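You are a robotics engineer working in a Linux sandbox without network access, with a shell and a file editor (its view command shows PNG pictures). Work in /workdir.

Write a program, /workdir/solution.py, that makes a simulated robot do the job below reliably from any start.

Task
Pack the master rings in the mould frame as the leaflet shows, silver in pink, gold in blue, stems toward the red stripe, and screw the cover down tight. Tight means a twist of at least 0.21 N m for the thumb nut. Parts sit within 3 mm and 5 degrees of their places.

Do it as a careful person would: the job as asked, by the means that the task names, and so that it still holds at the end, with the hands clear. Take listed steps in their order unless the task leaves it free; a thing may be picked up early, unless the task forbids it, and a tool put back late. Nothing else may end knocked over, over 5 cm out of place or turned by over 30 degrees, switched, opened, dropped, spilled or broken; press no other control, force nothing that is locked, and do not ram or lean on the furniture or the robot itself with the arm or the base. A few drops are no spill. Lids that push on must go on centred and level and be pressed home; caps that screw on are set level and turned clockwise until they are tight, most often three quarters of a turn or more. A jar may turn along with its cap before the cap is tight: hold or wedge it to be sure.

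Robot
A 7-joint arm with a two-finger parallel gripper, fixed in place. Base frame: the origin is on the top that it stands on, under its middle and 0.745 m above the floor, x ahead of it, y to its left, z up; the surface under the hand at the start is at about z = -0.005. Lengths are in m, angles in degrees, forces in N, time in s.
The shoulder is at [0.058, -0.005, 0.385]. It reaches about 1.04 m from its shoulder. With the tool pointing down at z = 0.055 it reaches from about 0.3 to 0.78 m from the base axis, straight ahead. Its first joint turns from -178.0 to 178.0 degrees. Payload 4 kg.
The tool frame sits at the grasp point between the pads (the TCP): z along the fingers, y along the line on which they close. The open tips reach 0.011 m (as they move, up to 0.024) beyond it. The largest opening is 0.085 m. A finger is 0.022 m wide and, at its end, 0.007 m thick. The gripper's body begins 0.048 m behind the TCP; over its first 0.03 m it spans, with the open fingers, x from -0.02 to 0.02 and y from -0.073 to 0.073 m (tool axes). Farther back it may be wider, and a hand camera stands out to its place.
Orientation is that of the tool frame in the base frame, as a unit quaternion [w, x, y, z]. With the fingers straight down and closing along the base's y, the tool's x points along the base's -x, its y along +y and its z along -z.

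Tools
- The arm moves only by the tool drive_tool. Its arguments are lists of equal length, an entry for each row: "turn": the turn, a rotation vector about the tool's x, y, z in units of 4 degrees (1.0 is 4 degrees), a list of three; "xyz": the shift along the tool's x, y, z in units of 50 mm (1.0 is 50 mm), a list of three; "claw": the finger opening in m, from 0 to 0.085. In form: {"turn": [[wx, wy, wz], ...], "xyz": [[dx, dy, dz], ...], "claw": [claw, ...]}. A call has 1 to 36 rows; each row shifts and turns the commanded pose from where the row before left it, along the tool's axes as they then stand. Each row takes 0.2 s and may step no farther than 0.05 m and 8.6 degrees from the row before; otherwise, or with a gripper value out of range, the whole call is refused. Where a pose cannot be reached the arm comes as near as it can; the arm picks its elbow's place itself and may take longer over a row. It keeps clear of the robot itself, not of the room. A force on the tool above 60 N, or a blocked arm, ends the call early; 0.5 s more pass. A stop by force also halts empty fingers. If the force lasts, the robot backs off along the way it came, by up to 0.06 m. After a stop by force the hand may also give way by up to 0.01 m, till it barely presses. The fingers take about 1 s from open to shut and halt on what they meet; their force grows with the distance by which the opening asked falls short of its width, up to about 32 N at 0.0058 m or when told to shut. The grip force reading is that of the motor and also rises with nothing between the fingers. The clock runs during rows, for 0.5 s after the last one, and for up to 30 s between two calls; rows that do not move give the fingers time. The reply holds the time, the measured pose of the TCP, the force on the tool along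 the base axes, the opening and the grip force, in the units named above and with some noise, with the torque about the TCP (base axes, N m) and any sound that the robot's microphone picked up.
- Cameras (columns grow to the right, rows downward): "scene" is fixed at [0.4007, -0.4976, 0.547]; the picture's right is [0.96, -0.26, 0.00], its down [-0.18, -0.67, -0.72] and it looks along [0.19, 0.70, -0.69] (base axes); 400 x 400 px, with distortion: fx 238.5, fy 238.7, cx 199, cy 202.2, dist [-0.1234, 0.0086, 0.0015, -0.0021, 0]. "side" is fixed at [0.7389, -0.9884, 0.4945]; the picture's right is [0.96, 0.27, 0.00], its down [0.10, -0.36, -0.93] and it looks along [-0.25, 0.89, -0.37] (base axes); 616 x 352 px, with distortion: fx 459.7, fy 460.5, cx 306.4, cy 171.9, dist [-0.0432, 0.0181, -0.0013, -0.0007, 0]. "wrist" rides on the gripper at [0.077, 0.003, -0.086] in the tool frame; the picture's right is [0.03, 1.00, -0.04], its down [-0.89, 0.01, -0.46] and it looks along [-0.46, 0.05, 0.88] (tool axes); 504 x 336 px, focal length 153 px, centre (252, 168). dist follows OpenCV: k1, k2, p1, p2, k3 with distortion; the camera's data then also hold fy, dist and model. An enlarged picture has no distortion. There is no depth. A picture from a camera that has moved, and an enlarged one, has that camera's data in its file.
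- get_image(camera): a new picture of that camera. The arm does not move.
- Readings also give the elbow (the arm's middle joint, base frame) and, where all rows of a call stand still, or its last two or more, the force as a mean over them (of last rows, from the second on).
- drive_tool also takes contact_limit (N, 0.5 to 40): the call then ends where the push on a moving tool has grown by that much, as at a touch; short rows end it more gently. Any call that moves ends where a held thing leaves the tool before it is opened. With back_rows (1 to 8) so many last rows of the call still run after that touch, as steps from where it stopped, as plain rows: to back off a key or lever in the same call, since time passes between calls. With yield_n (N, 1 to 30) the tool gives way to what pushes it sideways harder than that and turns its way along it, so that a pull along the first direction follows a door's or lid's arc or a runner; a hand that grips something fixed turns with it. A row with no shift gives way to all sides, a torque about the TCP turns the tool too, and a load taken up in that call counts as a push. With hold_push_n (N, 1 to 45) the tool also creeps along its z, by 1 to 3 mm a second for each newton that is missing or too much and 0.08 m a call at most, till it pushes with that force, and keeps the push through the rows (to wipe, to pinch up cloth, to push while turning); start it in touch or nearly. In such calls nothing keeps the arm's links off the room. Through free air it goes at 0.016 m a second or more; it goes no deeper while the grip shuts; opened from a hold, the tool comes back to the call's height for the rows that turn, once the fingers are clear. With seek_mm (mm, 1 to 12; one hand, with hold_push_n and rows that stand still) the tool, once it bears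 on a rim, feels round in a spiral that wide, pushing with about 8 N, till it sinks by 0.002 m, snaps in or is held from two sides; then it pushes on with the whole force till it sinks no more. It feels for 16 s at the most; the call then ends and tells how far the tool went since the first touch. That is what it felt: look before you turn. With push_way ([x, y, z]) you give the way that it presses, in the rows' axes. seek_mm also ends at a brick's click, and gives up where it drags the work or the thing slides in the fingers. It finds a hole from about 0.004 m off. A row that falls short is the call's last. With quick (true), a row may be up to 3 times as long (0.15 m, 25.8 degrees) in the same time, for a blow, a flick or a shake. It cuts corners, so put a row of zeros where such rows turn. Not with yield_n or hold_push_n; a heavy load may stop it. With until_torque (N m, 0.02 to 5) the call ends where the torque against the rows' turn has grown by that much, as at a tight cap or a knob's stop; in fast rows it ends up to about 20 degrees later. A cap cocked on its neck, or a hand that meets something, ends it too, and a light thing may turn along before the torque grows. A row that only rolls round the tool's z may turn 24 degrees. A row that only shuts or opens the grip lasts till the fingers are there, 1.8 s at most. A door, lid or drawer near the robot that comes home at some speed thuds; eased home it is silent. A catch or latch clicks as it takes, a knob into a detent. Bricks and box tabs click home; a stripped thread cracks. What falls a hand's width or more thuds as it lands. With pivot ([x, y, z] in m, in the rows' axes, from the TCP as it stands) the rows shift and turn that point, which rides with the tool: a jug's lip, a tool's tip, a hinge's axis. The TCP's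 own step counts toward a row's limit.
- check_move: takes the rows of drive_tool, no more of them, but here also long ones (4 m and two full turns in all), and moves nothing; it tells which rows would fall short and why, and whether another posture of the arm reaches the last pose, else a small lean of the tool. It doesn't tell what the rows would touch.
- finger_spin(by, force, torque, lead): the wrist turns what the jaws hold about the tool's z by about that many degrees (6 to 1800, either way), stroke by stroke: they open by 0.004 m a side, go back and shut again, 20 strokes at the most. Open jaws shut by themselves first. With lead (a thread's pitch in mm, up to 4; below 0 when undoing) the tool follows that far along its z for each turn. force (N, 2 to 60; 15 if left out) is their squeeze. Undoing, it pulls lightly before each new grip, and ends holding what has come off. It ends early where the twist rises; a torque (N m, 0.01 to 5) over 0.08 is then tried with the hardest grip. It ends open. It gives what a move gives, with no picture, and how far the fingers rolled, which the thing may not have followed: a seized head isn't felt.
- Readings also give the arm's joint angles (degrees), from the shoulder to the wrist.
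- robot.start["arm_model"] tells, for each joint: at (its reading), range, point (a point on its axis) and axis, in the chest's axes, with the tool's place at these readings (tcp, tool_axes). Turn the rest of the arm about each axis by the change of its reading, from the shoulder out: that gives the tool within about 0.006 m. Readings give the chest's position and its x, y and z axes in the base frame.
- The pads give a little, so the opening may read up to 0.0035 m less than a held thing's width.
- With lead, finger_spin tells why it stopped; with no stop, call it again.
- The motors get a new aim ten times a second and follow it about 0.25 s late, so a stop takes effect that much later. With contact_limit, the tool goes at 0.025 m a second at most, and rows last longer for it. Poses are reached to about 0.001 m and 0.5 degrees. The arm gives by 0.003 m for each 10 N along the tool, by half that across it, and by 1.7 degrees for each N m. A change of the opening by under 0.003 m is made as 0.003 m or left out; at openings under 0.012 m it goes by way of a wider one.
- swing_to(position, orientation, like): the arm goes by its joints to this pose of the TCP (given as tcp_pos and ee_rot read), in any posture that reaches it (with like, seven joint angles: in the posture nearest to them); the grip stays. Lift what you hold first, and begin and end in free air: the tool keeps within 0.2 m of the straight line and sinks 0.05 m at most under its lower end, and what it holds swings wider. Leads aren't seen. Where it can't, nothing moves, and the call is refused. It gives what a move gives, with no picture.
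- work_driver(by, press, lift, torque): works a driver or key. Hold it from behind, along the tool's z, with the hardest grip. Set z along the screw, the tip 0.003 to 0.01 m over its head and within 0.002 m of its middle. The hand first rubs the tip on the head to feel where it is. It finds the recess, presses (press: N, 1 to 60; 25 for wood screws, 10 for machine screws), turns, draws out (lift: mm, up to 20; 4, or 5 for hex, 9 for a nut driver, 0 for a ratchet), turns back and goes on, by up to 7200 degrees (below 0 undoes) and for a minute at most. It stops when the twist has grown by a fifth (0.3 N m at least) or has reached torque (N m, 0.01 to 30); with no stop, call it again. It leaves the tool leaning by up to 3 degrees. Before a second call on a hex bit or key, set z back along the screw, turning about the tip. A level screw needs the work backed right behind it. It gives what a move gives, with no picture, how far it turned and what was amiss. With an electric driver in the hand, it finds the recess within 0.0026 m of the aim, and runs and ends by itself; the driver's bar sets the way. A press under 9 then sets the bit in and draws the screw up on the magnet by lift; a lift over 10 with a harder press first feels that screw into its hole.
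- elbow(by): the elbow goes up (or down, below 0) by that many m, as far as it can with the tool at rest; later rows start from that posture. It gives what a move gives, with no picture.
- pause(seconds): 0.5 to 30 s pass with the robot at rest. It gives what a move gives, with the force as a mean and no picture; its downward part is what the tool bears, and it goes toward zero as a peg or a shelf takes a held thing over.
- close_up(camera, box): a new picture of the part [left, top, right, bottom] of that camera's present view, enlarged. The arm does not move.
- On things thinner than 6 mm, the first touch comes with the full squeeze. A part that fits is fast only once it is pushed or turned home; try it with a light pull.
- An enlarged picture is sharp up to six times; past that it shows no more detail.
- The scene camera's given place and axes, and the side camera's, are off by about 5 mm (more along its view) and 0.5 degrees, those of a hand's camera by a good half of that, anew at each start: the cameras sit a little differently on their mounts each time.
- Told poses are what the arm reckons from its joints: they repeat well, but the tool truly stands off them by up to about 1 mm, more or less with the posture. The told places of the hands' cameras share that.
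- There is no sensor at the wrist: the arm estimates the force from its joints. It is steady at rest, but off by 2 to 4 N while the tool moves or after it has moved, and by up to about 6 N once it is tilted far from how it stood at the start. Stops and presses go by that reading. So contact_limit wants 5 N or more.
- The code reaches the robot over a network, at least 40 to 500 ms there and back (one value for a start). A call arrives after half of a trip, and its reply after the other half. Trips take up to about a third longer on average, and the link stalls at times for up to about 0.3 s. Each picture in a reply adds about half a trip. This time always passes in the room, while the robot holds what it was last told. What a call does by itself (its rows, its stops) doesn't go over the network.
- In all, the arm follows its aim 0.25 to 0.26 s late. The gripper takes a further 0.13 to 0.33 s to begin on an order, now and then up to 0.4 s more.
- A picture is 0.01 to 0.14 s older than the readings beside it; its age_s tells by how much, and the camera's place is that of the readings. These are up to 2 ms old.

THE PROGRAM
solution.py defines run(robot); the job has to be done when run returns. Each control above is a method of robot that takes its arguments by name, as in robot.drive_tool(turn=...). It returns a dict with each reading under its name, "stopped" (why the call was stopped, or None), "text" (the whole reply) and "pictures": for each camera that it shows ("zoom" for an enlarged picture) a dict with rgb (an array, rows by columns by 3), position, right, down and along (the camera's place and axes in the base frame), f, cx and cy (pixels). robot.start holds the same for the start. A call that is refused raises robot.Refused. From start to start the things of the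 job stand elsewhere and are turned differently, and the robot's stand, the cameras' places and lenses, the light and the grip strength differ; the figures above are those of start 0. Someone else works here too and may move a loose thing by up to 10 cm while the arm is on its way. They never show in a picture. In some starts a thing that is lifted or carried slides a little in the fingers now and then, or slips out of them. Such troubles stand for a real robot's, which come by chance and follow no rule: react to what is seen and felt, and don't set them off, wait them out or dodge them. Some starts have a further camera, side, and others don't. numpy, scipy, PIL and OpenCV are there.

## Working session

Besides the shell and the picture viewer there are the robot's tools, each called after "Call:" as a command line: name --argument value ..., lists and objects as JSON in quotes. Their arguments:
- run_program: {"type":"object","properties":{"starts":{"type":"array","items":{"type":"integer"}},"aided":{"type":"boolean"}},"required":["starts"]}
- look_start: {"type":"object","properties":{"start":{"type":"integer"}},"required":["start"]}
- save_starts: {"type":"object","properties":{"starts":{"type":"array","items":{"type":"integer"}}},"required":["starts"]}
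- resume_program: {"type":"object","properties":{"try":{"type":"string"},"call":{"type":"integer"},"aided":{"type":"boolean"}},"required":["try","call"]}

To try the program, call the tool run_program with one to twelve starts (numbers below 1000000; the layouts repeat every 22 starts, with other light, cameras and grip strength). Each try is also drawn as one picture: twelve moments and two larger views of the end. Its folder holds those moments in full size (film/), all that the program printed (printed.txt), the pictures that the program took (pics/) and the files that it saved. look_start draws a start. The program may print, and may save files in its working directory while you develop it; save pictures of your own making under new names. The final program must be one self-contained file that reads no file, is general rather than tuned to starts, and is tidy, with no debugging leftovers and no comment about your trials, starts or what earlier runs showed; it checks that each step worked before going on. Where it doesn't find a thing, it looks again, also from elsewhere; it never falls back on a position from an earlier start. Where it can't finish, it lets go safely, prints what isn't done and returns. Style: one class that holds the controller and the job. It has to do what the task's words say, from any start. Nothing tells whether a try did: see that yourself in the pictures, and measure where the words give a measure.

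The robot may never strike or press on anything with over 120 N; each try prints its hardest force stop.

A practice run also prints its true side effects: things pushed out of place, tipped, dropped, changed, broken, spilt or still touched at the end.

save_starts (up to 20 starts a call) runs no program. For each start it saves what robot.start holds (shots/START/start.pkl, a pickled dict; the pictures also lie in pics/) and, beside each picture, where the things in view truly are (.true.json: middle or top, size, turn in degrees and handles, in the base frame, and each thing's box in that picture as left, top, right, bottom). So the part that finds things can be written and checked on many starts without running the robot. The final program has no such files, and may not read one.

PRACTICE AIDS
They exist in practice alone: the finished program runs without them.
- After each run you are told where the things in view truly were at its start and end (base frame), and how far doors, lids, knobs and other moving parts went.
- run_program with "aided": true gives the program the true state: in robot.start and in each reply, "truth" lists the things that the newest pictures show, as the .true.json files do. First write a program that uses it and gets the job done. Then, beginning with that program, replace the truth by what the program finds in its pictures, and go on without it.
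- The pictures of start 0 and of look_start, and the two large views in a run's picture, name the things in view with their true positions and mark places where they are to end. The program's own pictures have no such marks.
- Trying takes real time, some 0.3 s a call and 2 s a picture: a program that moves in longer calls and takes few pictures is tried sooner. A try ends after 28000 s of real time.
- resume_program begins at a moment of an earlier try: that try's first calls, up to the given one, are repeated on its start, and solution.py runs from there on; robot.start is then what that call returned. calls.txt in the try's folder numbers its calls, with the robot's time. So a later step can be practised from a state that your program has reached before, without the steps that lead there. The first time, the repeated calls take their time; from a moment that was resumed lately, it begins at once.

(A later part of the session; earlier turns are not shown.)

```bash
cd /workdir; cat src/00_head.py src/10_shapes.py src/40_paths.py
```

```text
"""Packs two master rings in a double mould frame and screws the cover down."""
import itertools
from collections import namedtuple
from types import SimpleNamespace

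import cv2
import numpy as np
from numpy.linalg import inv, norm
from scipy import fft, ndimage
from scipy.spatial.transform import Rotation

MM = 1e-3
X, Y, Z = np.eye(3)
DOWN = np.diag([1.0, -1.0, -1.0, 1.0])

# The parts' proportions in mm; their common scale is measured on the base.
# A part's origin is the middle of its top face, and its -y faces the stripe.
SIZE = {
    "base": (184.0, 120.0, 13.0),
    "frame": (170.4, 92.9, 18.4),
    "cover": (170.4, 92.9, 4.6),
    "bed": (44.6, 69.8, 11.5),
    "upturned bed": (44.6, 69.8, 11.5),
    "pad": (44.5, 69.7, 6.6),
    "ring": (22.0, 22.0, 6.0),
    "standing ring": (6.0, 22.0, 22.0),
    "pin": (7.4, 7.4, 38.6),
    "lying pin": (7.4, 38.6, 7.4),
    "nut": (28.2, 28.2, 14.5),
    "tumbled nut": (28.2, 28.2, 14.5),
    "upturned nut": (28.2, 28.2, 9.7),
    "block": (164.6, 42.8, 15.5),
}
STUD_X, STUD_HEIGHT = 75.6, 41.0
PIN_Y, PIN_END, HOLE_DEPTH = 36.9, 5.7, 7.4
WINDOW_X, WINDOW = 31.5, (45.7, 70.9)
RECESS_Y, RECESS, RECESS_DEPTH = 11.5, 23.7, 6.0
STEM, STEM_WIDTH, STEM_HOLDS = 38.7, 2.6, (-19, -25, -31)
RING_REST = ((-58.0, -19.0, 0.0), (58.0, 19.0, 8.0))
KNOB, KNOB_HEIGHT = 23.0, 21.5
HEAD_HEIGHT, HUB, BORE, MOUTH = 9.7, 17.3, 8.0, 9.0
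ROUND, KEYED = ("pin", "nut", "tumbled nut", "upturned nut"), ("bed", "ring", "standing ring")
# How the parts that come to stand on edge may lean, in degrees about their x and y.
ON_EDGE = {"tumbled nut": [(0, y) for y in range(0, 181, 18)],
           "standing ring": [(0, 0), (0, 40), (0, -40), (25, 15), (25, -15), (25, 50), (25, -50)]}
RUBBER, SUNK = ("bed", "upturned bed", "pad"), ("bed", "ring", "pad")
# Half the width of the bright line along a shiny part.
GLEAM = {"ring": 1.1, "lying pin": 1.7}
# What a part may become by a fall.
TOPPLED = {"pin": ("lying pin", "pin"), "nut": ("tumbled nut", "upturned nut"),
           "bed": ("bed", "upturned bed"), "ring": ("ring", "standing ring")}
STOCK = {"base": 1, "frame": 1, "cover": 1, "nut": 2, "bed": 2, "pad": 2, "ring": 2, "block": 1, "pin": 2}
# How high the tops of the parts that wait on rests are over the table.
RAISED = {"pad": 19.0, "ring": 26.0, "pin": 42.0}
# Where along the larger parts the table is bare once they are taken.
SPOTS = {"frame": (-50, -25, 0, 25, 50), "cover": (0,), "bed": (0,)}

# How each kind is held: the turns of the hand on it, the fingers' offsets along it, how deep
# they take it, and the greatest tilt of the hand for seating it (degrees and mm).
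Handling = namedtuple("Handling", "yaws offsets depth tilt")
ANY_WAY, ACROSS = range(0, 360, 15), (90, 270)
HANDLING = {
    "pin": Handling(ANY_WAY, (0,), 12.0, 50),
    "lying pin": Handling(ACROSS, (10, -10), 5.2, 65),
    "frame": Handling(ACROSS, (0,), 15.0, 40),
    "bed": Handling(ACROSS, (9, -9, 15, -15), 7.4, 20),
    "upturned bed": Handling(ACROSS, (15, -15), 9.0, -1),
    "ring": Handling(ACROSS, (0,), 3.9, 15),
    "standing ring": Handling(ACROSS, (0, 6), 10.0, -1),
    "pad": Handling(ACROSS, (0, 8, -8, 15, -15), 3.3, 10),
    "cover": Handling(ANY_WAY, (0,), 15.0, 40),
    "nut": Handling(ANY_WAY, (0,), 9.0, 50),
    "tumbled nut": Handling(ACROSS, (5, -6), 12.0, -1),
    "upturned nut": Handling(ANY_WAY, (0,), 7.0, -1),
}
# How high over its seat a part meets the mould, and how near it has to get to be let go (mm).
ENTRY = {"pin": (HOLE_DEPTH, 2.5), "frame": (STUD_HEIGHT, 5.0), "bed": (18.4, 16.8),
         "ring": (RECESS_DEPTH, 5.8), "pad": (6.9, 5.4), "cover": (22.6, 4.0), "nut": (9.0, 4.0)}
# Where a part is tried in turn: mm from its seat, in a direction from the fingers' width.
NUDGES = [(distance, direction + side)
          for distance, direction in ((0, 0), (0.8, 0), (0.7, 90), (1.8, 0),
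                                      (1.5, 60), (1.5, 120), (3, 0), (4.3, 0))
          for side in (0, 180)]
PITCH, NUT_TRAVEL = 1.25, 9.0
# How a fallen part may lean, in degrees about its x and y.
LEANS = ((0, 0), (15, 0), (-15, 0), (0, 12), (0, -12))
# How far from upright a part may be let go, in degrees.
TIPPINGS = (0, 25, -25, 50, -50, 70, -70, 90, -90, 180)
# How a held part may have slid: along the fingers' width and down (mm), and round (degrees).
SLIDES = [*itertools.product((0,), (0, 2, 4, 6, 8, 11), (0, 6, -6, 12, -12, 20, -20)),
          *itertools.product((3, -3, 6, -6), (0,), (0,))]
STROKE_STEP = 8.25
SEATED, SQUASH = 1.1 * MM, 3.5 * MM
TIGHT = 0.21
ATTEMPTS = 12

# The leaflet's order: each part's kind and colour, and its seat on the base in mm.
STEPS = (
    ("pin", None, (0, PIN_Y, 31.2)), ("pin", None, (0, -PIN_Y, 31.2)),
    ("frame", None, (0, 0, 18.4)),
    ("bed", "pink", (-WINDOW_X, 0, 11.5)), ("bed", "blue", (WINDOW_X, 0, 11.5)),
    ("ring", "silver", (-WINDOW_X, RECESS_Y, 11.5)), ("ring", "gold", (WINDOW_X, RECESS_Y, 11.5)),
    ("pad", "pink", (-WINDOW_X, 0, 18.1)), ("pad", "blue", (WINDOW_X, 0, 18.1)),
    ("cover", None, (0, 0, 23.0)),
    ("nut", None, (STUD_X, 0, 37.5)), ("nut", None, (-STUD_X, 0, 37.5)),
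)

# The robot's own measures in m.
NARROW, OPEN = 0.0125, 0.085
SHOULDER = np.array([0.06, 0.0, 0.385])
UPPER_ARM, FOREARM, WRIST = 0.4208, 0.3144, 0.3095
NEAREST, FARTHEST = 0.252, 0.728
STAND = (((-0.095, -0.125, 0.06), (0.118, 0.214, 0.1)),
         ((0.015, -0.045, 0.1), (0.105, 0.045, 0.3)),
         ((-0.095, 0.125, 0.1), (-0.03, 0.195, 1.0)))
ELBOW_FENCE = (((1, 0, 0), 0.11), ((1, -0.6, 0), 0.04))

# The grid on which the room is mapped.
CELL, CORNER, CELLS = 0.01, np.array([-0.6, -1.2, -0.04]), (190, 240, 56)


class Job:
    """The controller and the job."""

    class Trouble(Exception):
        """A step did not work out."""

    def __init__(self, robot):
        self.robot = robot
        self.tool = self.joints = self.gap = self.reply = None
        self.base = self.held = self.grip = self.width = None
        self.note(robot.start)
        self.claw = OPEN
        model, chest = robot.start["arm_model"], self.shift(*robot.start["chest position"])
        chest[:3, :3] = np.transpose(robot.start["chest axes"])
        tool = self.shift(*model["tcp"])
        tool[:3, :3] = Rotation.from_matrix(np.transpose(model["tool_axes"])).as_matrix()
        self.arm = SimpleNamespace(
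            at=np.array(model["at"]), limits=np.add(model["range"], (1, -1)).T,
            points=self.apply(chest, model["point"]), axes=model["axis"] @ chest[:3, :3].T,
            tool=chest @ tool)
        self.lens = self.develop(robot.start["pictures"]["wrist"])
        self.mount = inv(self.tool) @ self.lens.told
        self.correction = np.eye(4)
        self.unit, self.table = MM, -5 * MM
        self.parts, self.rests, self.spots, self.unreached = [], [], [], []
        self.heights = self.field = None
        self.skins = {}
        self.steps, self.faults = list(STEPS), []

    # ------------------------------------------------------------ geometry

    @staticmethod
    def turn(axis, degrees):
        pose = np.eye(4)
        pose[:3, :3] = cv2.Rodrigues(np.radians(degrees) * np.asarray(axis, float))[0]
        return pose

    @staticmethod
    def shift(x, y, z):
        pose = np.eye(4)
        pose[:3, 3] = x, y, z
        return pose

    @classmethod
    def motion(cls, step):
        """The pose for a shift in mm and a rotation vector in degrees."""
        return cls.shift(*np.multiply(step[:3], MM)) @ cls.turn(step[3:6], 1.0)

    @staticmethod
    def apply(pose, points):
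        return np.asarray(points) @ pose[:3, :3].T + pose[:3, 3]

    @staticmethod
    def rotation_vector(pose):
        return Rotation.from_matrix(pose[:3, :3]).as_rotvec(degrees=True)

    @staticmethod
    def bearing(vector):
        return np.degrees(np.arctan2(vector[1], vector[0]))

    @staticmethod
    def wrap(degrees):
        return (degrees + 180.0) % 360.0 - 180.0

    @classmethod
    def difference(cls, first, second):
        """The distance in m and the angle in degrees between two poses."""
        step = inv(first) @ second
        return norm(step[:3, 3]), norm(cls.rotation_vector(step))

    @classmethod
    def attitude(cls, heading, tilt, roll):
        """The tool pointing down and by tilt toward a heading, its camera side rolled from it."""
        return cls.turn(Z, heading) @ cls.turn(Y, -tilt) @ cls.turn(Z, roll) @ DOWN

    @classmethod
    def above(cls, pose, height):
        return cls.shift(0, 0, height) @ pose

    @classmethod
    def backed(cls, tool, distance):
        """The tool raised within the plane between its fingers."""
        way = Z - tool[:3, 1] * tool[2, 1]
        return cls.shift(*distance * way / norm(way)) @ tool

    @classmethod
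    def box(cls, pose, low, high):
        """A box as its inverse pose and its half sizes."""
        low, high = np.asarray(low, float), np.asarray(high, float)
        return inv(pose @ cls.shift(*(low + high) / 2)), np.abs(high - low) / 2

    # -------------------------------------------------------------- shapes

    @staticmethod
    def line(start, end, count):
        """Edge samples, each a point and its tangent."""
        start, along = np.asarray(start, float), np.subtract(end, start)
        steps = (np.arange(count)[:, None] + 0.5) / count
        return np.hstack([start + steps * along,
                          np.tile(along / norm(along), (count, 1))])

    @staticmethod
    def circle(x, y, z, diameter, count, middle=0.0, span=360.0):
        angle = np.radians(middle + span * ((np.arange(count) + 0.5) / count - 0.5))
        cos, sin, zero = np.cos(angle), np.sin(angle), np.zeros(count)
        return np.column_stack([x + diameter / 2 * cos, y + diameter / 2 * sin, z + zero,
                                -sin, cos, zero])

    @classmethod
    def rectangle(cls, x, y, width, length, pitch):
        corners = [np.array([x + i * width / 2, y + j * length / 2, 0.0])
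                   for i, j in ((1, -1), (1, 1), (-1, 1), (-1, -1), (1, -1))]
        return np.vstack([cls.line(a, b, max(2, int(norm(b - a) / pitch)))
                          for a, b in zip(corners, corners[1:])])

    @classmethod
    def rod(cls, start, end, diameter, count, eye):
        """The two sides of a rod as seen from the eye."""
        side = np.cross(np.subtract(end, start), eye - start)
        side *= diameter / 2 / (norm(side) + 1e-9)
        return np.vstack([cls.line(start + s * side, end + s * side, count) for s in (1, -1)])

    def edges(self, kind, eye):
        """Groups of edge samples that a part shows to an eye, in mm in its own frame.

        A ring or pin that lies somewhere is too shiny for edges, and shows its middle lines.
        """
        width, length, height = SIZE[kind.split()[-1]]
        circle, rectangle = self.circle, self.rectangle
        facing = self.bearing(eye)
        if kind == "base":
            return [rectangle(0, 0, width, length, 6), rectangle(0, -54.3, 175.5, 8.2, 5),
                    np.vstack([circle(0, s * PIN_Y, 0, 8.1, 14) for s in (1, -1)]),
                    np.vstack([circle(s * STUD_X, 0, STUD_HEIGHT, 6.1, 12) for s in (1, -1)])]
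        if kind in ("frame", "cover"):
            holes = [circle(s * STUD_X, 0, 0, 9.2, 12) for s in (1, -1)]
            holes += [circle(0, s * PIN_Y, 0, 8.1, 12) for s in (1, -1)]
            groups = [rectangle(0, 0, width, length, 6), np.vstack(holes)]
            windows = [rectangle(s * WINDOW_X, 0, *WINDOW, 5) for s in (1, -1)]
            return groups + windows if kind == "frame" else groups
        if kind == "bed":
            groove = [self.line((x, -31.2, 0), (x, -1, 0), 12) for x in (2.15, -2.15)]
            return [rectangle(0, 0, width, length, 3), np.vstack(groove),
                    circle(0, RECESS_Y, 0, RECESS, 36, 90, 330)]
        if kind == "ring":
            return [circle(0, 0, -0.6, 19.7, 40, 90, 330),
                    self.line((0, -13, -2.4), (0, 1 - STEM, -2.4), 24)]
        if kind == "held ring":
            return [np.vstack([circle(0, 0, near, diameter, 14, facing, 145),
                               circle(0, 0, -height - near, diameter, 14, facing + 180, 145)])
                    for diameter, near in ((21.8, -5.3), (17.8, -0.7))
                    ] + [self.rod((0, -15, -3), (0, 1 - STEM, -3), STEM_WIDTH, 14, eye)]
        if kind == "standing ring":
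            axle, facing, near = -width / 2, self.bearing(eye[1:]), np.copysign(2.3, eye[0])
            rims = np.vstack([circle(0, axle, near * s, width, 12, facing + 90 * (s + 1), 145)
                              for s in (1, -1)])[:, (2, 0, 1, 5, 3, 4)]
            return [np.vstack([rims, self.rod((-2.3, 0, axle), (2.3, 0, axle), width, 4, eye)]),
                    np.vstack([self.rod((0, -13, axle), (0, 1 - STEM, axle), 2 * GLEAM["ring"], 12, eye),
                               self.line((-0.5, -STEM, axle), (0.5, -STEM, axle), 4)])]
        if kind == "held pin":
            return [circle(0, 0, 0, PIN_END, 20), circle(0, 0, 0.9 - height, width, 12, facing, 150)]
        if kind == "lying pin":
            return [self.line((0, 2 - height / 2, -2), (0, height / 2 - 2, -2), 28)]
        if kind == "nut":
            return [circle(0, 0, 0, width, 48), circle(0, 0, 0, BORE, 24)]
        if kind == "upturned nut":
            return [circle(0, 0, 0, width, 48), circle(0, 0, height - HEAD_HEIGHT, MOUTH, 24),
                    circle(0, 0, height - HEAD_HEIGHT, HUB, 20, facing, 160)]
        if kind == "tumbled nut":
            return [self.nut_edges(eye)]
        if kind == "pin":
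            return [circle(0, 0, 0, PIN_END, 20),
                    self.rod((0, 0, -2), (0, 0, 2 - height), width, 16, eye)]
        return [rectangle(0, 0, width, length, 3 if kind == "pad" else 5)]

    def nut_edges(self, eye):
        """The edge samples of a nut that its own body does not hide from an eye."""
        width, _, height = SIZE["nut"]
        rims = ((0, width), (0, BORE), (HEAD_HEIGHT, width), (height, HUB), (height, MOUTH))
        model = np.vstack([self.circle(0, 0, -depth, size, 14 + int(size)) for depth, size in rims]
                          + [self.rod(0 * Z, -HEAD_HEIGHT * Z, width, 4, eye),
                             self.rod(-HEAD_HEIGHT * Z, -height * Z, HUB, 3, eye)])
        rays = eye - model[:, :3]
        steps = model[:, :3] + np.arange(1, 28)[:, None, None] * rays / norm(rays, axis=1, keepdims=True)
        depth = -steps[..., 2]
        body = np.where(depth < HEAD_HEIGHT, width, HUB) * (depth > 0) * (depth < height)
        return model[np.all(2 * norm(steps[..., :2], axis=2) > body - 0.3, axis=0)]

    def extent(self, kind):
        """How far a part reaches from its origin, seen from above."""
        width, length, _ = SIZE[kind]
        return self.unit * {"ring": STEM, "standing ring": STEM, "pin": width / 2,
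                            "nut": width / 2}.get(kind, np.hypot(width, length) / 2)

    def boxes(self, kind, pose):
        """The boxes that fill a part."""
        x, y, height = np.divide(SIZE[kind], (2, 2, 1))
        spans = [((-x, -y, -height), (x, y, 0))]
        if kind == "base":
            spans += [((s * STUD_X - 4, -4, 0), (s * STUD_X + 4, 4, STUD_HEIGHT))
                      for s in (1, -1)]
        elif kind == "cover":
            spans.append(((-KNOB / 2, -KNOB / 2, 0), (KNOB / 2, KNOB / 2, KNOB_HEIGHT)))
        elif kind == "ring":
            spans = [((-a, -b, -height), (a, b, 0)) for a, b in ((x, 4), (8, 8), (4, y))]
            spans.append(((-2, -STEM, -height), (2, -y, -1.5)))
        elif kind == "frame":
            inner, outer = WINDOW_X - WINDOW[0] / 2, WINDOW_X + WINDOW[0] / 2
            spans = [((-inner, -y, -height), (inner, y, 0))]
            for s in (1, -1):
                spans += [((s * outer, -y, -height), (s * x, y, 0)),
                          ((-x, s * WINDOW[1] / 2, -height), (x, s * y, 0))]
        return [self.box(pose, *np.multiply(span, self.unit)) for span in spans]

    @staticmethod
    def tip(gap):
        """How far the finger tips reach beyond the TCP at an opening."""
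        return min(0.024, np.sqrt(0.05715 ** 2 - (gap / 2 - 0.0055) ** 2) - 0.03256)

    @classmethod
    def hand_spans(cls, gap):
        """The hand as boxes in the tool frame; the first eight are the fingers' ends."""
        y, tip = gap / 2, cls.tip(gap)
        finger = [((-0.011, y, tip - 0.038), (0.011, y + 0.0075, tip)),
                  ((-0.007, y + 0.007, tip - 0.007), (0.007, y + 0.0098, tip - 0.003)),
                  ((-0.007, y + 0.007, tip - 0.04), (0.007, y + 0.014, tip - 0.0065)),
                  ((-0.007, y + 0.014, tip - 0.04), (0.007, y + 0.021, tip - 0.018)),
                  ((-0.02, y * 0.6, tip - 0.065), (0.02, y + 0.03, tip - 0.039))]
        spans = [np.multiply(span, (1, s, 1)) for span in finger for s in (1, -1)]
        reach = 0.062 + y / 4
        return spans + [((-0.02, -reach, -0.095), (0.02, reach, tip - 0.06)),
                        ((-0.04, -0.04, -0.15), (0.04, 0.04, -0.07)),
                        ((-0.068, -0.025, -0.13), (-0.04, 0.025, -0.08)),
                        ((-0.045, -0.045, -0.34), (0.045, 0.045, -0.15)),
                        ((0.04, -0.048, -0.175), (0.085, 0.048, -0.13)),
                        ((0.04, -0.028, -0.13), (0.1, 0.028, -0.075))]

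    def scenery(self, without=()):
        """The boxes of the stand and of every known thing that is not in the hand."""
        boxes = [self.box(np.eye(4), *span) for span in STAND] + self.rests
        for part in self.parts:
            if part is not self.held and not any(part is other for other in without):
                boxes += self.boxes(part.kind, part.pose)
        return boxes

    # --------------------------------------------------------------- paths

    @staticmethod
    def cheapest(options, extra, limit=np.inf):
        """Of (cost, option) pairs, the option whose cost and extra cost add up to the least."""
        chosen = None
        for cost, option in sorted(options, key=lambda pair: pair[0]):
            if cost >= limit:
                break
            cost += extra(option)
            if cost < limit:
                limit, chosen = cost, option
        return chosen

    @staticmethod
    def shell(low, high, pitch):
        """Points all over the faces of a box."""
        ticks = [np.linspace(a, b, int(abs(b - a) / pitch) + 2) for a, b in zip(low, high)]
        points = np.stack(np.meshgrid(*ticks), axis=-1).reshape(-1, 3)
        return points[np.any((points == low) | (points == high), axis=1)]

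    def skin(self, gap):
        """Points on the hand in the tool frame, and the margin that each needs."""
        key = round(gap, 3)
        if key not in self.skins:
            spans = self.hand_spans(key)
            ends = np.vstack([self.shell(*span, 6 * MM) for span in spans[:8]] + [
                self.shell((*low[:2], high[2]), high, 2.5 * MM) for low, high in spans[:2]])
            body = np.vstack([self.shell(*span, 20 * MM) for span in spans[8:]])
            self.skins[key] = np.vstack([ends, body]), np.repeat([0, 4 * MM], [len(ends), len(body)])
        return self.skins[key]

    def load(self):
        """Points on the held part in the tool frame."""
        boxes = self.boxes(self.held.kind, self.grip) if self.held else []
        return np.vstack([np.zeros((0, 3))] + [
            self.apply(inv(inverse), self.shell(-half, half, 12 * MM))
            for inverse, half in boxes])

    def distances(self, points, boxes):
        """How far each point is from the nearest box, as far as that is little."""
        least = np.full(len(points), np.inf)
        for inverse, half in boxes:
            beyond = np.abs(self.apply(inverse, points)) - half
            least = np.minimum(least, np.maximum(np.maximum(*beyond.T[:2]), beyond[:, 2]))
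        return least

    def room(self, points):
        """How far each point is from the tall things in the room."""
        return ndimage.map_coordinates(self.field, ((points - CORNER) / CELL - 0.5).T, order=1,
                                       mode="nearest")

    def risk(self, tool, gap, boxes, load=(), margin=3 * MM):
        """A cost for coming near things: 0 when well clear, and 10 at a touch."""
        points, margins = self.skin(gap)
        points = self.apply(tool, np.vstack([points, *load]))
        margins = np.pad(margins, (0, len(points) - len(margins)))
        near = (np.minimum(self.distances(points, boxes), points[:, 2] - self.table) - margins).min()
        far = self.room(points).min() - margin
        closeness = np.clip(1 - near / margin, 0, 2)
        return 10 * (closeness ** 2 * max(1, closeness) + 2 * max(0, 1 - far / 0.04) ** 3)

    def strain(self, tool):
        """A cost for a posture near the arm's limits, near tall things, or near one that failed."""
        joints = self.posture(tool)
        if joints is None:
            return np.inf
        span = norm(self.wrist(tool))
        forearm = np.linspace(*self.chain(joints)[1][[3, 5]], 12)
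        failures = sum(np.less(self.difference(tool, goal), (0.1, 25)).all() for goal in self.unreached)
        flex, roll = np.abs(joints[5:])
        return (max(0, span - 0.7, 0.28 - span) / 0.015 + max(0, flex - 100, -joints[1]) / 5
                + max(0, roll - 135) / 10 + max(0, roll - 160) / 3 + 8 * failures
                + 10 * max(0, 2 - self.room(forearm).min() / 0.05) ** 2)

    def way_up(self, pose, height, boxes, load):
        """Waypoints from a pose to where the hand and its load are this high over the table."""
        lowest = self.apply(pose, np.vstack([self.skin(self.gap)[0], load]))[:, 2].min()
        options = []
        for distance, heading in [(0, 0), *itertools.product((0.04, 0.08, 0.12), range(0, 360, 30))]:
            aside = self.shift(*self.turn(Z, heading)[:3, 0] * distance) @ pose
            top = self.above(aside, max(0, self.table + height - lowest))
            wrist = self.wrist(top)
            reach = np.sqrt(max(0.09, (FARTHEST - 2 * MM) ** 2 - wrist[2] ** 2))
            top[:2, 3] -= wrist[:2] * max(0, 1 - reach / norm(wrist[:2]))
            options.append((100 * distance, (aside, top)))

        def danger(way):
            if any(self.posture(stop) is None for stop in way if not np.allclose(stop, pose)):
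                return np.inf
            return sum(self.risk(tool, self.gap, boxes, [load], 8 * MM)
                       for tool in self.between(pose, way[0], 0.02) + self.between(*way, 0.02))

        return self.cheapest(options, danger)

    def travel(self, goal):
        if not self.try_travel(goal):
            raise self.Trouble("there is no clear way")

    def try_travel(self, goal):
        """Goes to a pose in free air by the lowest clear way. Tells whether there was one."""
        boxes, load = self.scenery(), self.load()

        def danger(tools):
            return max(self.risk(tool, self.gap, boxes, [load], 8 * MM) for tool in tools)

        allowed = danger([self.tool, goal]) + 0.2
        distance, angle = self.difference(self.tool, goal)
        straight = self.between(self.tool, goal, 0.015)
        if (distance < 0.25 and angle < 12 and danger(straight) < allowed
                and all(np.isfinite(self.strain(tool)) for tool in straight)):
            self.arrive(goal, self.move(goal))
            return True
        routes = []
        for height in np.arange(0.075, 0.45, 0.04):
            out, back = (self.way_up(pose, height, boxes, load) for pose in (self.tool, goal))
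            if out is None or back is None:
                continue
            start, end = self.reach(out[1], self.joints, False), self.posture(back[1])
            if end is None:
                continue
            start = self.joints if start is None else start
            arms = [self.chain(joints) for joints in np.linspace(start, end, 50)]
            forearms = np.vstack([np.linspace(*points[[3, 5]], 12) for _, points, _ in arms])
            cost = danger([arm[0] for arm in arms]) + max(0, 0.1 - self.room(forearms).min()) * 100
            routes.append((cost, out, end, back))
            if cost < 0.05:
                break
        if not routes or min(route[0] for route in routes) > allowed + 2:
            return False
        _, out, end, back = min(routes, key=lambda route: route[0])
        self.arrive(goal, self.follow(self.between(self.tool, out[0]) + self.between(*out))
                    or self.swing(end)
                    or self.follow(self.between(self.tool, back[0]) + self.between(back[0], goal)))
        return True

    def arrive(self, goal, stopped):
        distance, angle = self.difference(self.tool, goal)
        if stopped or distance > 8 * MM or angle > 3:
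            self.unreached.append(goal)
            raise self.Trouble(f"the hand did not arrive ({stopped or 'it fell short'})")
```

```bash
cd /workdir; cat src/70_handling.py
```

```text
    # ------------------------------------------------------------ handling

    def hold(self, part, yaw, tilt, depth, offset=0.0, skew=0.0):
        """A way to hold a part: the tool's pose on it, and the width between the fingers.

        offset moves the fingers along their width; by skew the part turns as they close.
        """
        kind, by_stem = part.kind.split()[-1], offset in STEM_HOLDS
        by_ends = part.kind in ("tumbled nut", "lying pin") and yaw % 180 == 0
        widths = {"frame": 2 * WINDOW_X - WINDOW[0], "cover": KNOB,
                  "ring": STEM_WIDTH if by_stem else SIZE[part.kind][0]}
        width = self.unit * widths.get(kind, SIZE[kind][int(yaw % 180 == 0) + by_ends])
        pose, tip = self.attitude(yaw, tilt, 0), self.tip(width)
        face = self.apply(pose, self.shell((-0.011, 0, tip - 0.038), (0.011, 0, tip), MM))
        top = face[:, 2].min() + depth * MM
        pose[:3, 3] = *-face[face[:, 2] < top, :2].mean(axis=0), -top
        handle = np.multiply((offset, 0, KNOB_HEIGHT * (kind == "cover")), self.unit)
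        pose[:3, 3] += self.apply(self.turn(Z, yaw % 180), handle)
        righted, size = np.eye(4), np.multiply(SIZE[part.kind], self.unit)
        if part.kind == "tumbled nut":
            axis = part.pose[:3, 2]
            top = part.pose[:3, 3] + (Z - axis) * (width if by_ends else HEAD_HEIGHT * self.unit) / 2
            pose = inv(part.pose) @ self.shift(*top) @ self.turn(Z, self.bearing(axis) - 90) @ pose
            righted = self.turn(Z, self.bearing(pose[:3, 1]))
        elif part.kind == "lying pin":
            end = np.copysign(1, offset)
            righted = self.shift(*size * (0, end, -1) / 2) @ self.turn(X, -90 * end)
        elif by_stem or part.kind == "standing ring":
            roll = self.turn(Y, self.bearing(part.pose[2, 2::-2]) if by_stem else 90)
            righted = self.above(roll, -size[2] / 2) @ self.shift(0, 0, size.min() / 2)
            pose = righted @ pose if by_stem else pose
        elif part.kind.startswith("upturned"):
            righted = self.above(self.turn(X, 180), -size[2])
        spare = (6 if part.kind == "ring" or by_stem else 12) * MM + 0.03 * np.sin(np.radians(abs(skew)))
        return SimpleNamespace(kind=kind, pose=self.turn(Z, skew) @ pose, grip=inv(pose) @ righted,
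                               width=width, opening=min(width + spare, OPEN),
                               depth=depth * MM, side="stem" if by_stem else (yaw % 180, offset))

    @staticmethod
    def slack(kind):
        """How far the fingers open to let go. Wider round a ring, they would wedge in the frame."""
        return (1.8 if kind == "ring" else 4.5) * MM

    def effort(self, tool, gap, boxes, rise):
        """A cost for working at a pose and coming down to it from a height."""
        cost = self.strain(tool)
        if np.isfinite(cost):
            cost = max(cost, self.strain(self.above(tool, rise))) + self.risk(tool, gap, boxes)
        return cost

    def best_turn(self, kind, seat, grip, width, boxes):
        """Of the ways round that a part may take its seat, the easiest, and its cost."""
        def tool(turn):
            return self.above(self.base.pose @ turn, ENTRY[kind][1] * self.unit) @ inv(grip)

        def twist(turn):
            outward = self.wrist(tool(turn))
            return (1 - outward @ tool(turn)[:3, 0] / norm(outward)) / 2

        def effort(turn):
            return self.effort(tool(turn), width + self.slack(kind), boxes, 0.06)

        best = self.cheapest([(twist(turn), turn) for turn in self.turns(kind, seat)], effort)
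        return best, np.inf if best is None else effort(best)

    @staticmethod
    def styles(part, direct):
        """The arguments of hold, with their costs, for seating a part directly or for shifting it."""
        kind, handling, skews = part.kind, HANDLING[part.kind], (0,)
        sides = [(abs(offset) / 20, yaw, offset) for yaw in handling.yaws for offset in handling.offsets]
        if kind in ("bed", "pad") and not direct:
            sides, skews = sides + [(5, 0, 0), (5, 180, 0)], (0, 8, -8, 15, -15)
        elif kind == "ring" and not direct:
            sides = [(abs(offset) / 4, yaw, offset) for yaw in ANY_WAY for offset in (0, 7, -7)]
            sides += [(2, yaw, offset) for yaw in ACROSS for offset in STEM_HOLDS]
        elif kind == "ring" and part.pose[2, 2] < 0.997:
            return
        elif kind == "lying pin" and not direct:
            sides, skews = [(0, 0, 0), (0, 180, 0)], (0, 12, -12)
        elif kind == "standing ring":
            lean = abs(part.pose[2, 0])
            sides += [(6 - 15 * lean, yaw, offset) for yaw in ACROSS for offset in STEM_HOLDS]
        elif kind == "tumbled nut" and abs(part.pose[2, 2]) < 0.4:
            sides += [(8, 0, 0), (8, 180, 0)]
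        for (cost, yaw, offset), skew, tilt in itertools.product(sides, skews, range(-40, 66, 5)):
            depth, fits = handling.depth + min(abs(tilt) / 20, 1.5), True
            if direct:
                fits = abs(tilt) <= handling.tilt
            elif kind in RUBBER:
                depth, fits = 9.0, kind != "upturned bed" or offset * tilt * (180 - yaw) <= 0
            elif offset in STEM_HOLDS:
                depth += 5.3 - handling.depth
            elif kind == "ring":
                fits = offset == 0 or abs(tilt) <= 5
            if fits:
                yield cost + max(tilt / 10, -tilt / 6) + abs(skew) / 4, (yaw, tilt, depth, offset, skew)

    def choose_hold(self, part, seat, detours):
        """The best hold on a part, and whether it serves to put the part into its seat.

        The more often the part has been set aside already, the less another detour promises.
        """
        here, there = self.scenery(), self.scenery([part])

        def seating(hold):
            return self.best_turn(hold.kind, seat, hold.grip, hold.width, there)[1]

        def effort(option):
            hold = self.hold(part, *option[0])
            tool, upright_tilt = part.pose @ hold.pose, self.bearing((-hold.grip[2, 2], hold.grip[0, 2]))
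            cost = (self.effort(tool, hold.opening, here, 0.04) + 13 * part.misses.count(hold.side)
                    + max(0, upright_tilt - 75, -60 - upright_tilt) / 3 * (abs(hold.grip[1, 2]) < 0.9))
            if part.kind == "ring" and cost < 120:
                cost += max(self.risk(self.backed(tool, rise * MM), hold.opening, here)
                            for rise in (2.5, 6))
            return cost + seating(hold) if option[1] and cost < 120 else cost

        options, detour, direct = [], 0, sorted(self.styles(part, True))
        if seat is not None and direct:
            options += [(cost, (style, True)) for cost, style in direct]
            easiest = min(seating(self.hold(part, *style)) for _, style in direct[:10])
            detour = 10 + 12 * detours + min(20, easiest)
        if part.kind != "pin":
            options += [(cost + detour, (style, False)) for cost, style in self.styles(part, False)]
        option = self.cheapest(options, effort, 120)
        if option is None:
            raise self.Trouble(f"the {part.kind} cannot be reached")
        return self.hold(part, *option[0]), option[1]

    def close_in(self, part, hover):
        """Comes to a tool pose given in a part's frame, measuring the part on the way.

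        Views in the hand's last attitude come first, since they share the arm's errors.
        A plate in the hand may hide the mould from near by; then the far view has to do.
        """
        expected, tool, near = part.pose, part.pose @ hover, None
        far = (self.face(part, [tool], [tool], distance=0.13 + self.extent(part.kind))
               and self.sight(part, 0.015))
        if far:
            self.relocate(part, far[1])
            near = self.try_travel(part.pose @ hover) and self.sight(part, 0.015)
        if near and self.measure(part, [far, near]):
            self.relocate(part, self.fit([near], part.kind, (1, 1, 0, 0, 0, 0.2), part, pose=part.pose))
        elif near or not far or self.held is None or self.held.kind not in ("frame", "cover"):
            self.relocate(part, expected)
            if not self.inspect(part, 0.015):
                self.relocate(part, expected)
                raise self.Trouble(f"the {part.kind} is not where it was")
        distance, angle = self.difference(expected, part.pose)
        if distance > 8 * MM or angle > (14 if part.fallen else 9):
            raise self.Trouble(f"the {part.kind} has moved")
        distance, angle = self.difference(self.tool, part.pose @ hover)
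        if distance > 6 * MM or angle > 6:
            self.travel(part.pose @ hover)

    def pick(self, part, hold, direct):
        """Takes a part and lifts it clear.

        A ring leaves little room for error: the fingers feel for its top, or for what it lies on.
        """
        hover = inv(part.pose) @ self.backed(part.pose @ hold.pose, hold.depth + 0.022)
        self.set_claw(max(NARROW, hold.opening))
        self.close_in(part, hover)
        if part.kind == "ring" and direct:
            part.pose = self.above(part.pose, np.clip(self.probe(part.pose), -2 * MM, 2 * MM))
            self.travel(part.pose @ hover)
        self.set_claw(hold.opening)
        tool = part.pose @ hold.pose
        beyond = 2 * MM * (part.kind == "ring" and not direct or hold.side == "stem")
        self.settle(self.backed(tool, hold.depth + 2 * MM), 0.4 * MM)
        part.misses.append(hold.side)
        touched = self.feel(self.backed(tool, -beyond), 1.5 * MM if beyond else 3 * MM)
        if self.difference(self.tool, tool)[0] > 2 * MM + beyond:
            raise self.Trouble(f"the fingers do not get round the {part.kind}")
        if (part.kind in SUNK and not (touched or beyond or self.lies_on(part, self.base))
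                and self.difference(self.tool, tool)[0] > 0.4 * MM):
            self.settle(tool, 0.25 * MM)
        self.set_claw(hold.width - SQUASH if part.kind in RUBBER else 0)
        if abs(self.gap - hold.width) > min(4 * MM, hold.width / 2) or not self.squeezing():
            raise self.Trouble(f"the fingers missed the {part.kind}")
        part.kind, part.fallen = hold.kind, False
        part.pose = part.origin = tool @ hold.grip
        self.held, self.grip, self.width = part, hold.grip.copy(), hold.width
        self.grip[::2, 3] = (inv(self.tool) @ part.pose)[::2, 3]
        self.lift(0.035)
        part.misses = []

    def check_grip(self):
        """Measures how the held part sits in the fingers.

        One view cannot tell a shift from a slide down, and the latter is far likelier.
        A pin that is seen from its side shows too little.
        """
        part, kind = self.held, self.held.kind
        eye = (inv(self.grip) @ self.mount)[:3, 3]
        if kind == "pin" and eye[2] < norm(eye) / 2:
            return
        model = f"held {kind}" if kind in ("pin", "ring") else kind
        points = self.apply(self.tool, self.load())
        view = self.look(np.vstack([points + 8 * MM, points - 8 * MM, points - 0.012 * Z]))
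        tool = self.tool_in(view)
        pinch = self.apply(tool, Z * (self.tip(self.gap) - HANDLING[kind].depth * MM / 2))
        pinch = self.shift(*pinch) @ self.attitude(self.bearing(tool[:3, 1]) + 90, 0, 0)
        freedom = (0.25, 0.4, 1.5, 0.3, 1.5, 0.3 if kind in ROUND else 1)
        known = tool @ self.grip

        def fitted(slide):
            slid = pinch @ self.motion((slide[0], 0, slide[1], 0, slide[2], 0)) @ inv(pinch) @ known
            return self.fit([(view, slid)], model, freedom, part, (6, 4, 3, 2), pivot=pinch)

        def mismatch(slide):
            return 1 - self.likeness(view, model, fitted(slide), part)

        slides = [(np.abs(slide) @ (0.04, 0.01, 0.006) + 0.08 * any(slide), slide) for slide in SLIDES]
        slide = self.cheapest(slides, mismatch, 0.5)
        if slide is not None:
            pose = fitted(slide)
            self.grip = inv(tool) @ self.above(pose, min(0, known[2, 3] - pose[2, 3]))

    def release(self):
        """Lets the held part go where it is, and lifts the fingers clear once they have opened."""
        part, self.held, shut = self.held, None, self.gap + 0.3 * MM
        part.pose = self.tool @ self.grip
        self.set_claw(max(NARROW, max(self.gap, self.width - 0.3 * MM) + self.slack(part.kind)))
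        for _ in range(2):
            if self.gap < shut:
                self.lift(1.5 * MM)
                self.rest()
            if self.gap < shut:
                self.set_claw(self.claw + 3 * MM)
        self.lift(0.035)

    def place(self, seat):
        """Puts the held part into its seat, which is given in the base's frame."""
        part, kind = self.held, self.held.kind
        host = self.every("frame")[0] if kind in SUNK else self.base
        entry, release = np.multiply(ENTRY[kind], self.unit)
        self.check_grip()
        seat, _ = self.best_turn(kind, seat, self.grip, self.width, self.scenery())
        if seat is None:
            raise self.Trouble(f"the seat of the {kind} is out of reach")
        self.close_in(host, self.above(inv(host.seat) @ seat, entry + 0.015) @ inv(self.grip))
        for distance, direction in NUDGES:
            self.check_grip()
            tool = self.base.pose @ seat @ inv(self.grip)
            tool[:3, 3] += self.turn(Z, self.bearing(tool[:3, 1]) + direction)[:3, 1] * distance * MM
            self.settle(self.above(tool, entry + 1.5 * MM))
            touched = self.feel(self.above(tool, -5 * MM), 2 * MM)
            if touched and -3.5 * MM < self.tool[2, 3] - tool[2, 3] < release:
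                self.release()
                part.pose = self.base.pose @ seat
                return
            self.move(self.above(tool, entry + 6 * MM), 5 * MM)
        raise self.Trouble(f"the {kind} does not go in")

    def centre(self, ring, seat):
        """Pushes a ring that leans half in its recess to the middle, by closing in on its seat."""
        boxes = self.scenery([ring])
        options = [(abs(tilt) / 5, self.base.pose @ seat @ self.hold(ring, yaw, tilt, 0.5).pose)
                   for yaw in ACROSS for tilt in range(-15, 16, 5)]
        tool = self.cheapest(options, lambda tool: self.effort(self.above(tool, 0.01), 0.04, boxes, 0.04))
        if tool is None:
            return
        self.set_claw(42 * self.unit)
        self.travel(self.above(tool, 0.04))
        self.settle(self.above(tool, 0.016))
        for opening in (27, 23):
            self.feel(tool)
            self.lift(MM)
            self.set_claw(opening * self.unit)
        self.set_claw(26 * self.unit)
        self.lift(0.035)

    def clearing(self):
        """A pose for the held part on a free spot where it is easy to take, or None.

        If the hand cannot turn it right way up, it is stood on edge so that it tips that way,
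        or else laid upside down where there is room for a flatter hold.
        """
        kind, boxes, options = self.held.kind, self.scenery(), []
        load = self.apply(inv(self.grip), self.load())
        leans = TIPPINGS if self.grip[2, 2] > -0.8 and kind in TOPPLED else (0,)
        leans = [lean for lean in leans if kind != "bed" or abs(lean) != 90]
        hinge = self.grip[int(abs(self.grip[1, 2]) < 0.9), :3]
        nearby = self.circle(*self.held.origin[:3, 3], 0.07, 8)[:, :2]
        spots = [(0, spot) for spot in self.spots] + [(6, spot) for spot in nearby]
        for (cost, spot), yaw, lean in itertools.product(spots, ANY_WAY, leans):
            pose = self.shift(*spot, 0) @ self.turn(Z, yaw) @ self.turn(hinge, lean)
            pose[2, 3] = self.table - self.apply(pose, load)[:, 2].min()
            points = self.apply(pose, load)
            space = min(self.distances(points, boxes).min(), self.room(points).min())
            options.append((cost + self.difference(self.tool @ self.grip, pose)[1] / 180
                            + min((lean / 30) ** 2, 14) + 30 * max(0, 1 - space / 0.025) ** 2, pose))

        def effort(pose):
            cost = self.effort(self.above(pose, 3 * MM) @ inv(self.grip), self.gap + 6 * MM, boxes, 0.05)
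            again = self.hold(self.held, 90, 55 * (pose[2, 2] < -0.9), HANDLING[kind].depth)
            return cost if cost > 30 else cost + min(
                self.effort(self.resting(pose, kind, 0) @ turn @ again.pose, again.opening, boxes, 0.05)
                for turn in (np.eye(4), self.turn(Z, 180)))

        return self.cheapest(options, effort, 30)

    def resting(self, pose, kind, floor):
        """Where a part lies flat under a pose, on something that is floor mm high."""
        height = self.table + (floor + SIZE[kind][2]) * self.unit
        return self.shift(*pose[:2, 3], height) @ self.turn(Z, self.bearing(pose[:3, 0]))

    def set_aside(self):
        """Puts the held part down on a free spot, or else where it was taken from."""
        part, pose = self.held, self.clearing()
        pose = part.origin if pose is None else pose
        tool = pose @ inv(self.grip)
        self.travel(self.above(tool, 0.04))
        self.settle(self.above(tool, 0.015))
        lowest = self.apply(tool, self.skin(self.gap)[0])[:, 2].min()
        self.feel(self.above(tool, max(0.5 * MM, self.table + MM - lowest)), 3 * MM)
        self.release()
        part.pose, part.fallen = pose, pose[2, 2] < 0.99

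    # ------------------------------------------------------------ screwing

    def stroke_plan(self, nut):
        """The holds, STROKE_STEP apart, of the longest clear stroke on a nut."""
        boxes, best = self.scenery([nut]), []
        home = self.above(nut.pose, -self.thread_left(nut))
        heading = self.bearing(nut.pose[:3, 3] - SHOULDER) - self.bearing(nut.pose[:3, 0])
        for tilt in (0, -8, 8, -15, 15):
            run = []
            for yaw in np.arange(132, -133, -STROKE_STEP):
                hold = self.hold(nut, heading + yaw, tilt, HANDLING["nut"].depth)
                clear = self.effort(home @ hold.pose, hold.opening, boxes, 0.04) < 2.5
                run = run + [hold] if clear else []
                best = max(best, run, key=len)
            if len(best) > 9:
                break
        if len(best) < 7:
            raise self.Trouble("there is no room to turn the nut")
        return best

    def thread_left(self, nut):
        """How far a nut is above the cover."""
        return nut.pose[2, 3] - SIZE["nut"][2] * self.unit - self.every("cover")[0].pose[2, 3]

    def stroke(self, nut, holds, first=0, stop=None, sense=1):
        """Turns a nut through a range of holds. Returns whether it resisted, and its twist.

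        The reading drifts while the arm moves, so the twist is how far it falls on letting go.
        """
        def nearest():
            return np.argmin([self.difference(self.tool, pose)[1] for pose in level])

        level = [nut.pose @ hold.pose for hold in holds]
        lead = sense * PITCH * self.unit * STROKE_STEP / 360
        sinks = np.minimum(lead * (np.arange(len(holds)) - first), max(0, self.thread_left(nut)))
        start, *poses = [self.above(pose, -sink) for pose, sink in zip(level, sinks)][first:stop]
        self.follow(level[nearest():first:-2] + [start] * 2, quick=True)
        self.set_claw(0)
        resisted = self.follow([self.tool @ inv(start) @ pose for pose in poses],
                               until_torque=1.7 * TIGHT if sense > 0 and stop is None else 1.0)
        if abs(self.gap - holds[0].width) > 4 * MM:
            raise self.Trouble("the fingers have come off the nut")
        loaded = self.reply["moment"][2]
        self.set_claw(holds[0].width + 8 * MM)
        nut.pose = self.above(nut.pose, -sinks[nearest()])
        return bool(resisted), loaded - self.reply["moment"][2]

    def straddle(self, nut, hold):
        """Brings the open fingers down beside a nut on its stud."""
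        self.set_claw(hold.opening)
        self.close_in(nut, self.above(hold.pose, 0.03))
        self.settle(self.above(nut.pose @ hold.pose, hold.depth + 2 * MM), 0.3 * MM)
        self.feel(nut.pose @ hold.pose, 3 * MM)

    def tighten(self, nut):
        """Screws a nut down, and tells whether it then holds the twist that is asked.

        The twist peaks once for each flat that slips through the fingers, so it is read in
        several holds. The narrower the margin, the more rounds of turning and reading it gets.
        """
        holds, rounds, twist = self.stroke_plan(nut), [], 0.0
        self.straddle(nut, holds[0])
        for _ in range(8 + int(3000 / STROKE_STEP / (len(holds) - 1))):
            if self.stroke(nut, holds)[0] or self.thread_left(nut) < 0.1 * MM:
                rounds.append([self.stroke(nut, holds, first, first + 2)[1] for first in range(6)])
                twist = np.mean(rounds[-3:], axis=0).max()
                if twist > TIGHT * (1 + 1 / len(rounds)):
                    break
        self.lift(0.035)
        return twist > TIGHT

    def unscrew(self, nut):
        """Turns a nut back till it is off the thread."""
        holds = self.stroke_plan(nut)[::-1]
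        self.straddle(nut, holds[0])
        for _ in range(4 + int(3000 / STROKE_STEP / (len(holds) - 1))):
            if self.thread_left(nut) < (NUT_TRAVEL + PITCH) * self.unit:
                self.stroke(nut, holds, sense=-1)
        self.lift(0.035)
```

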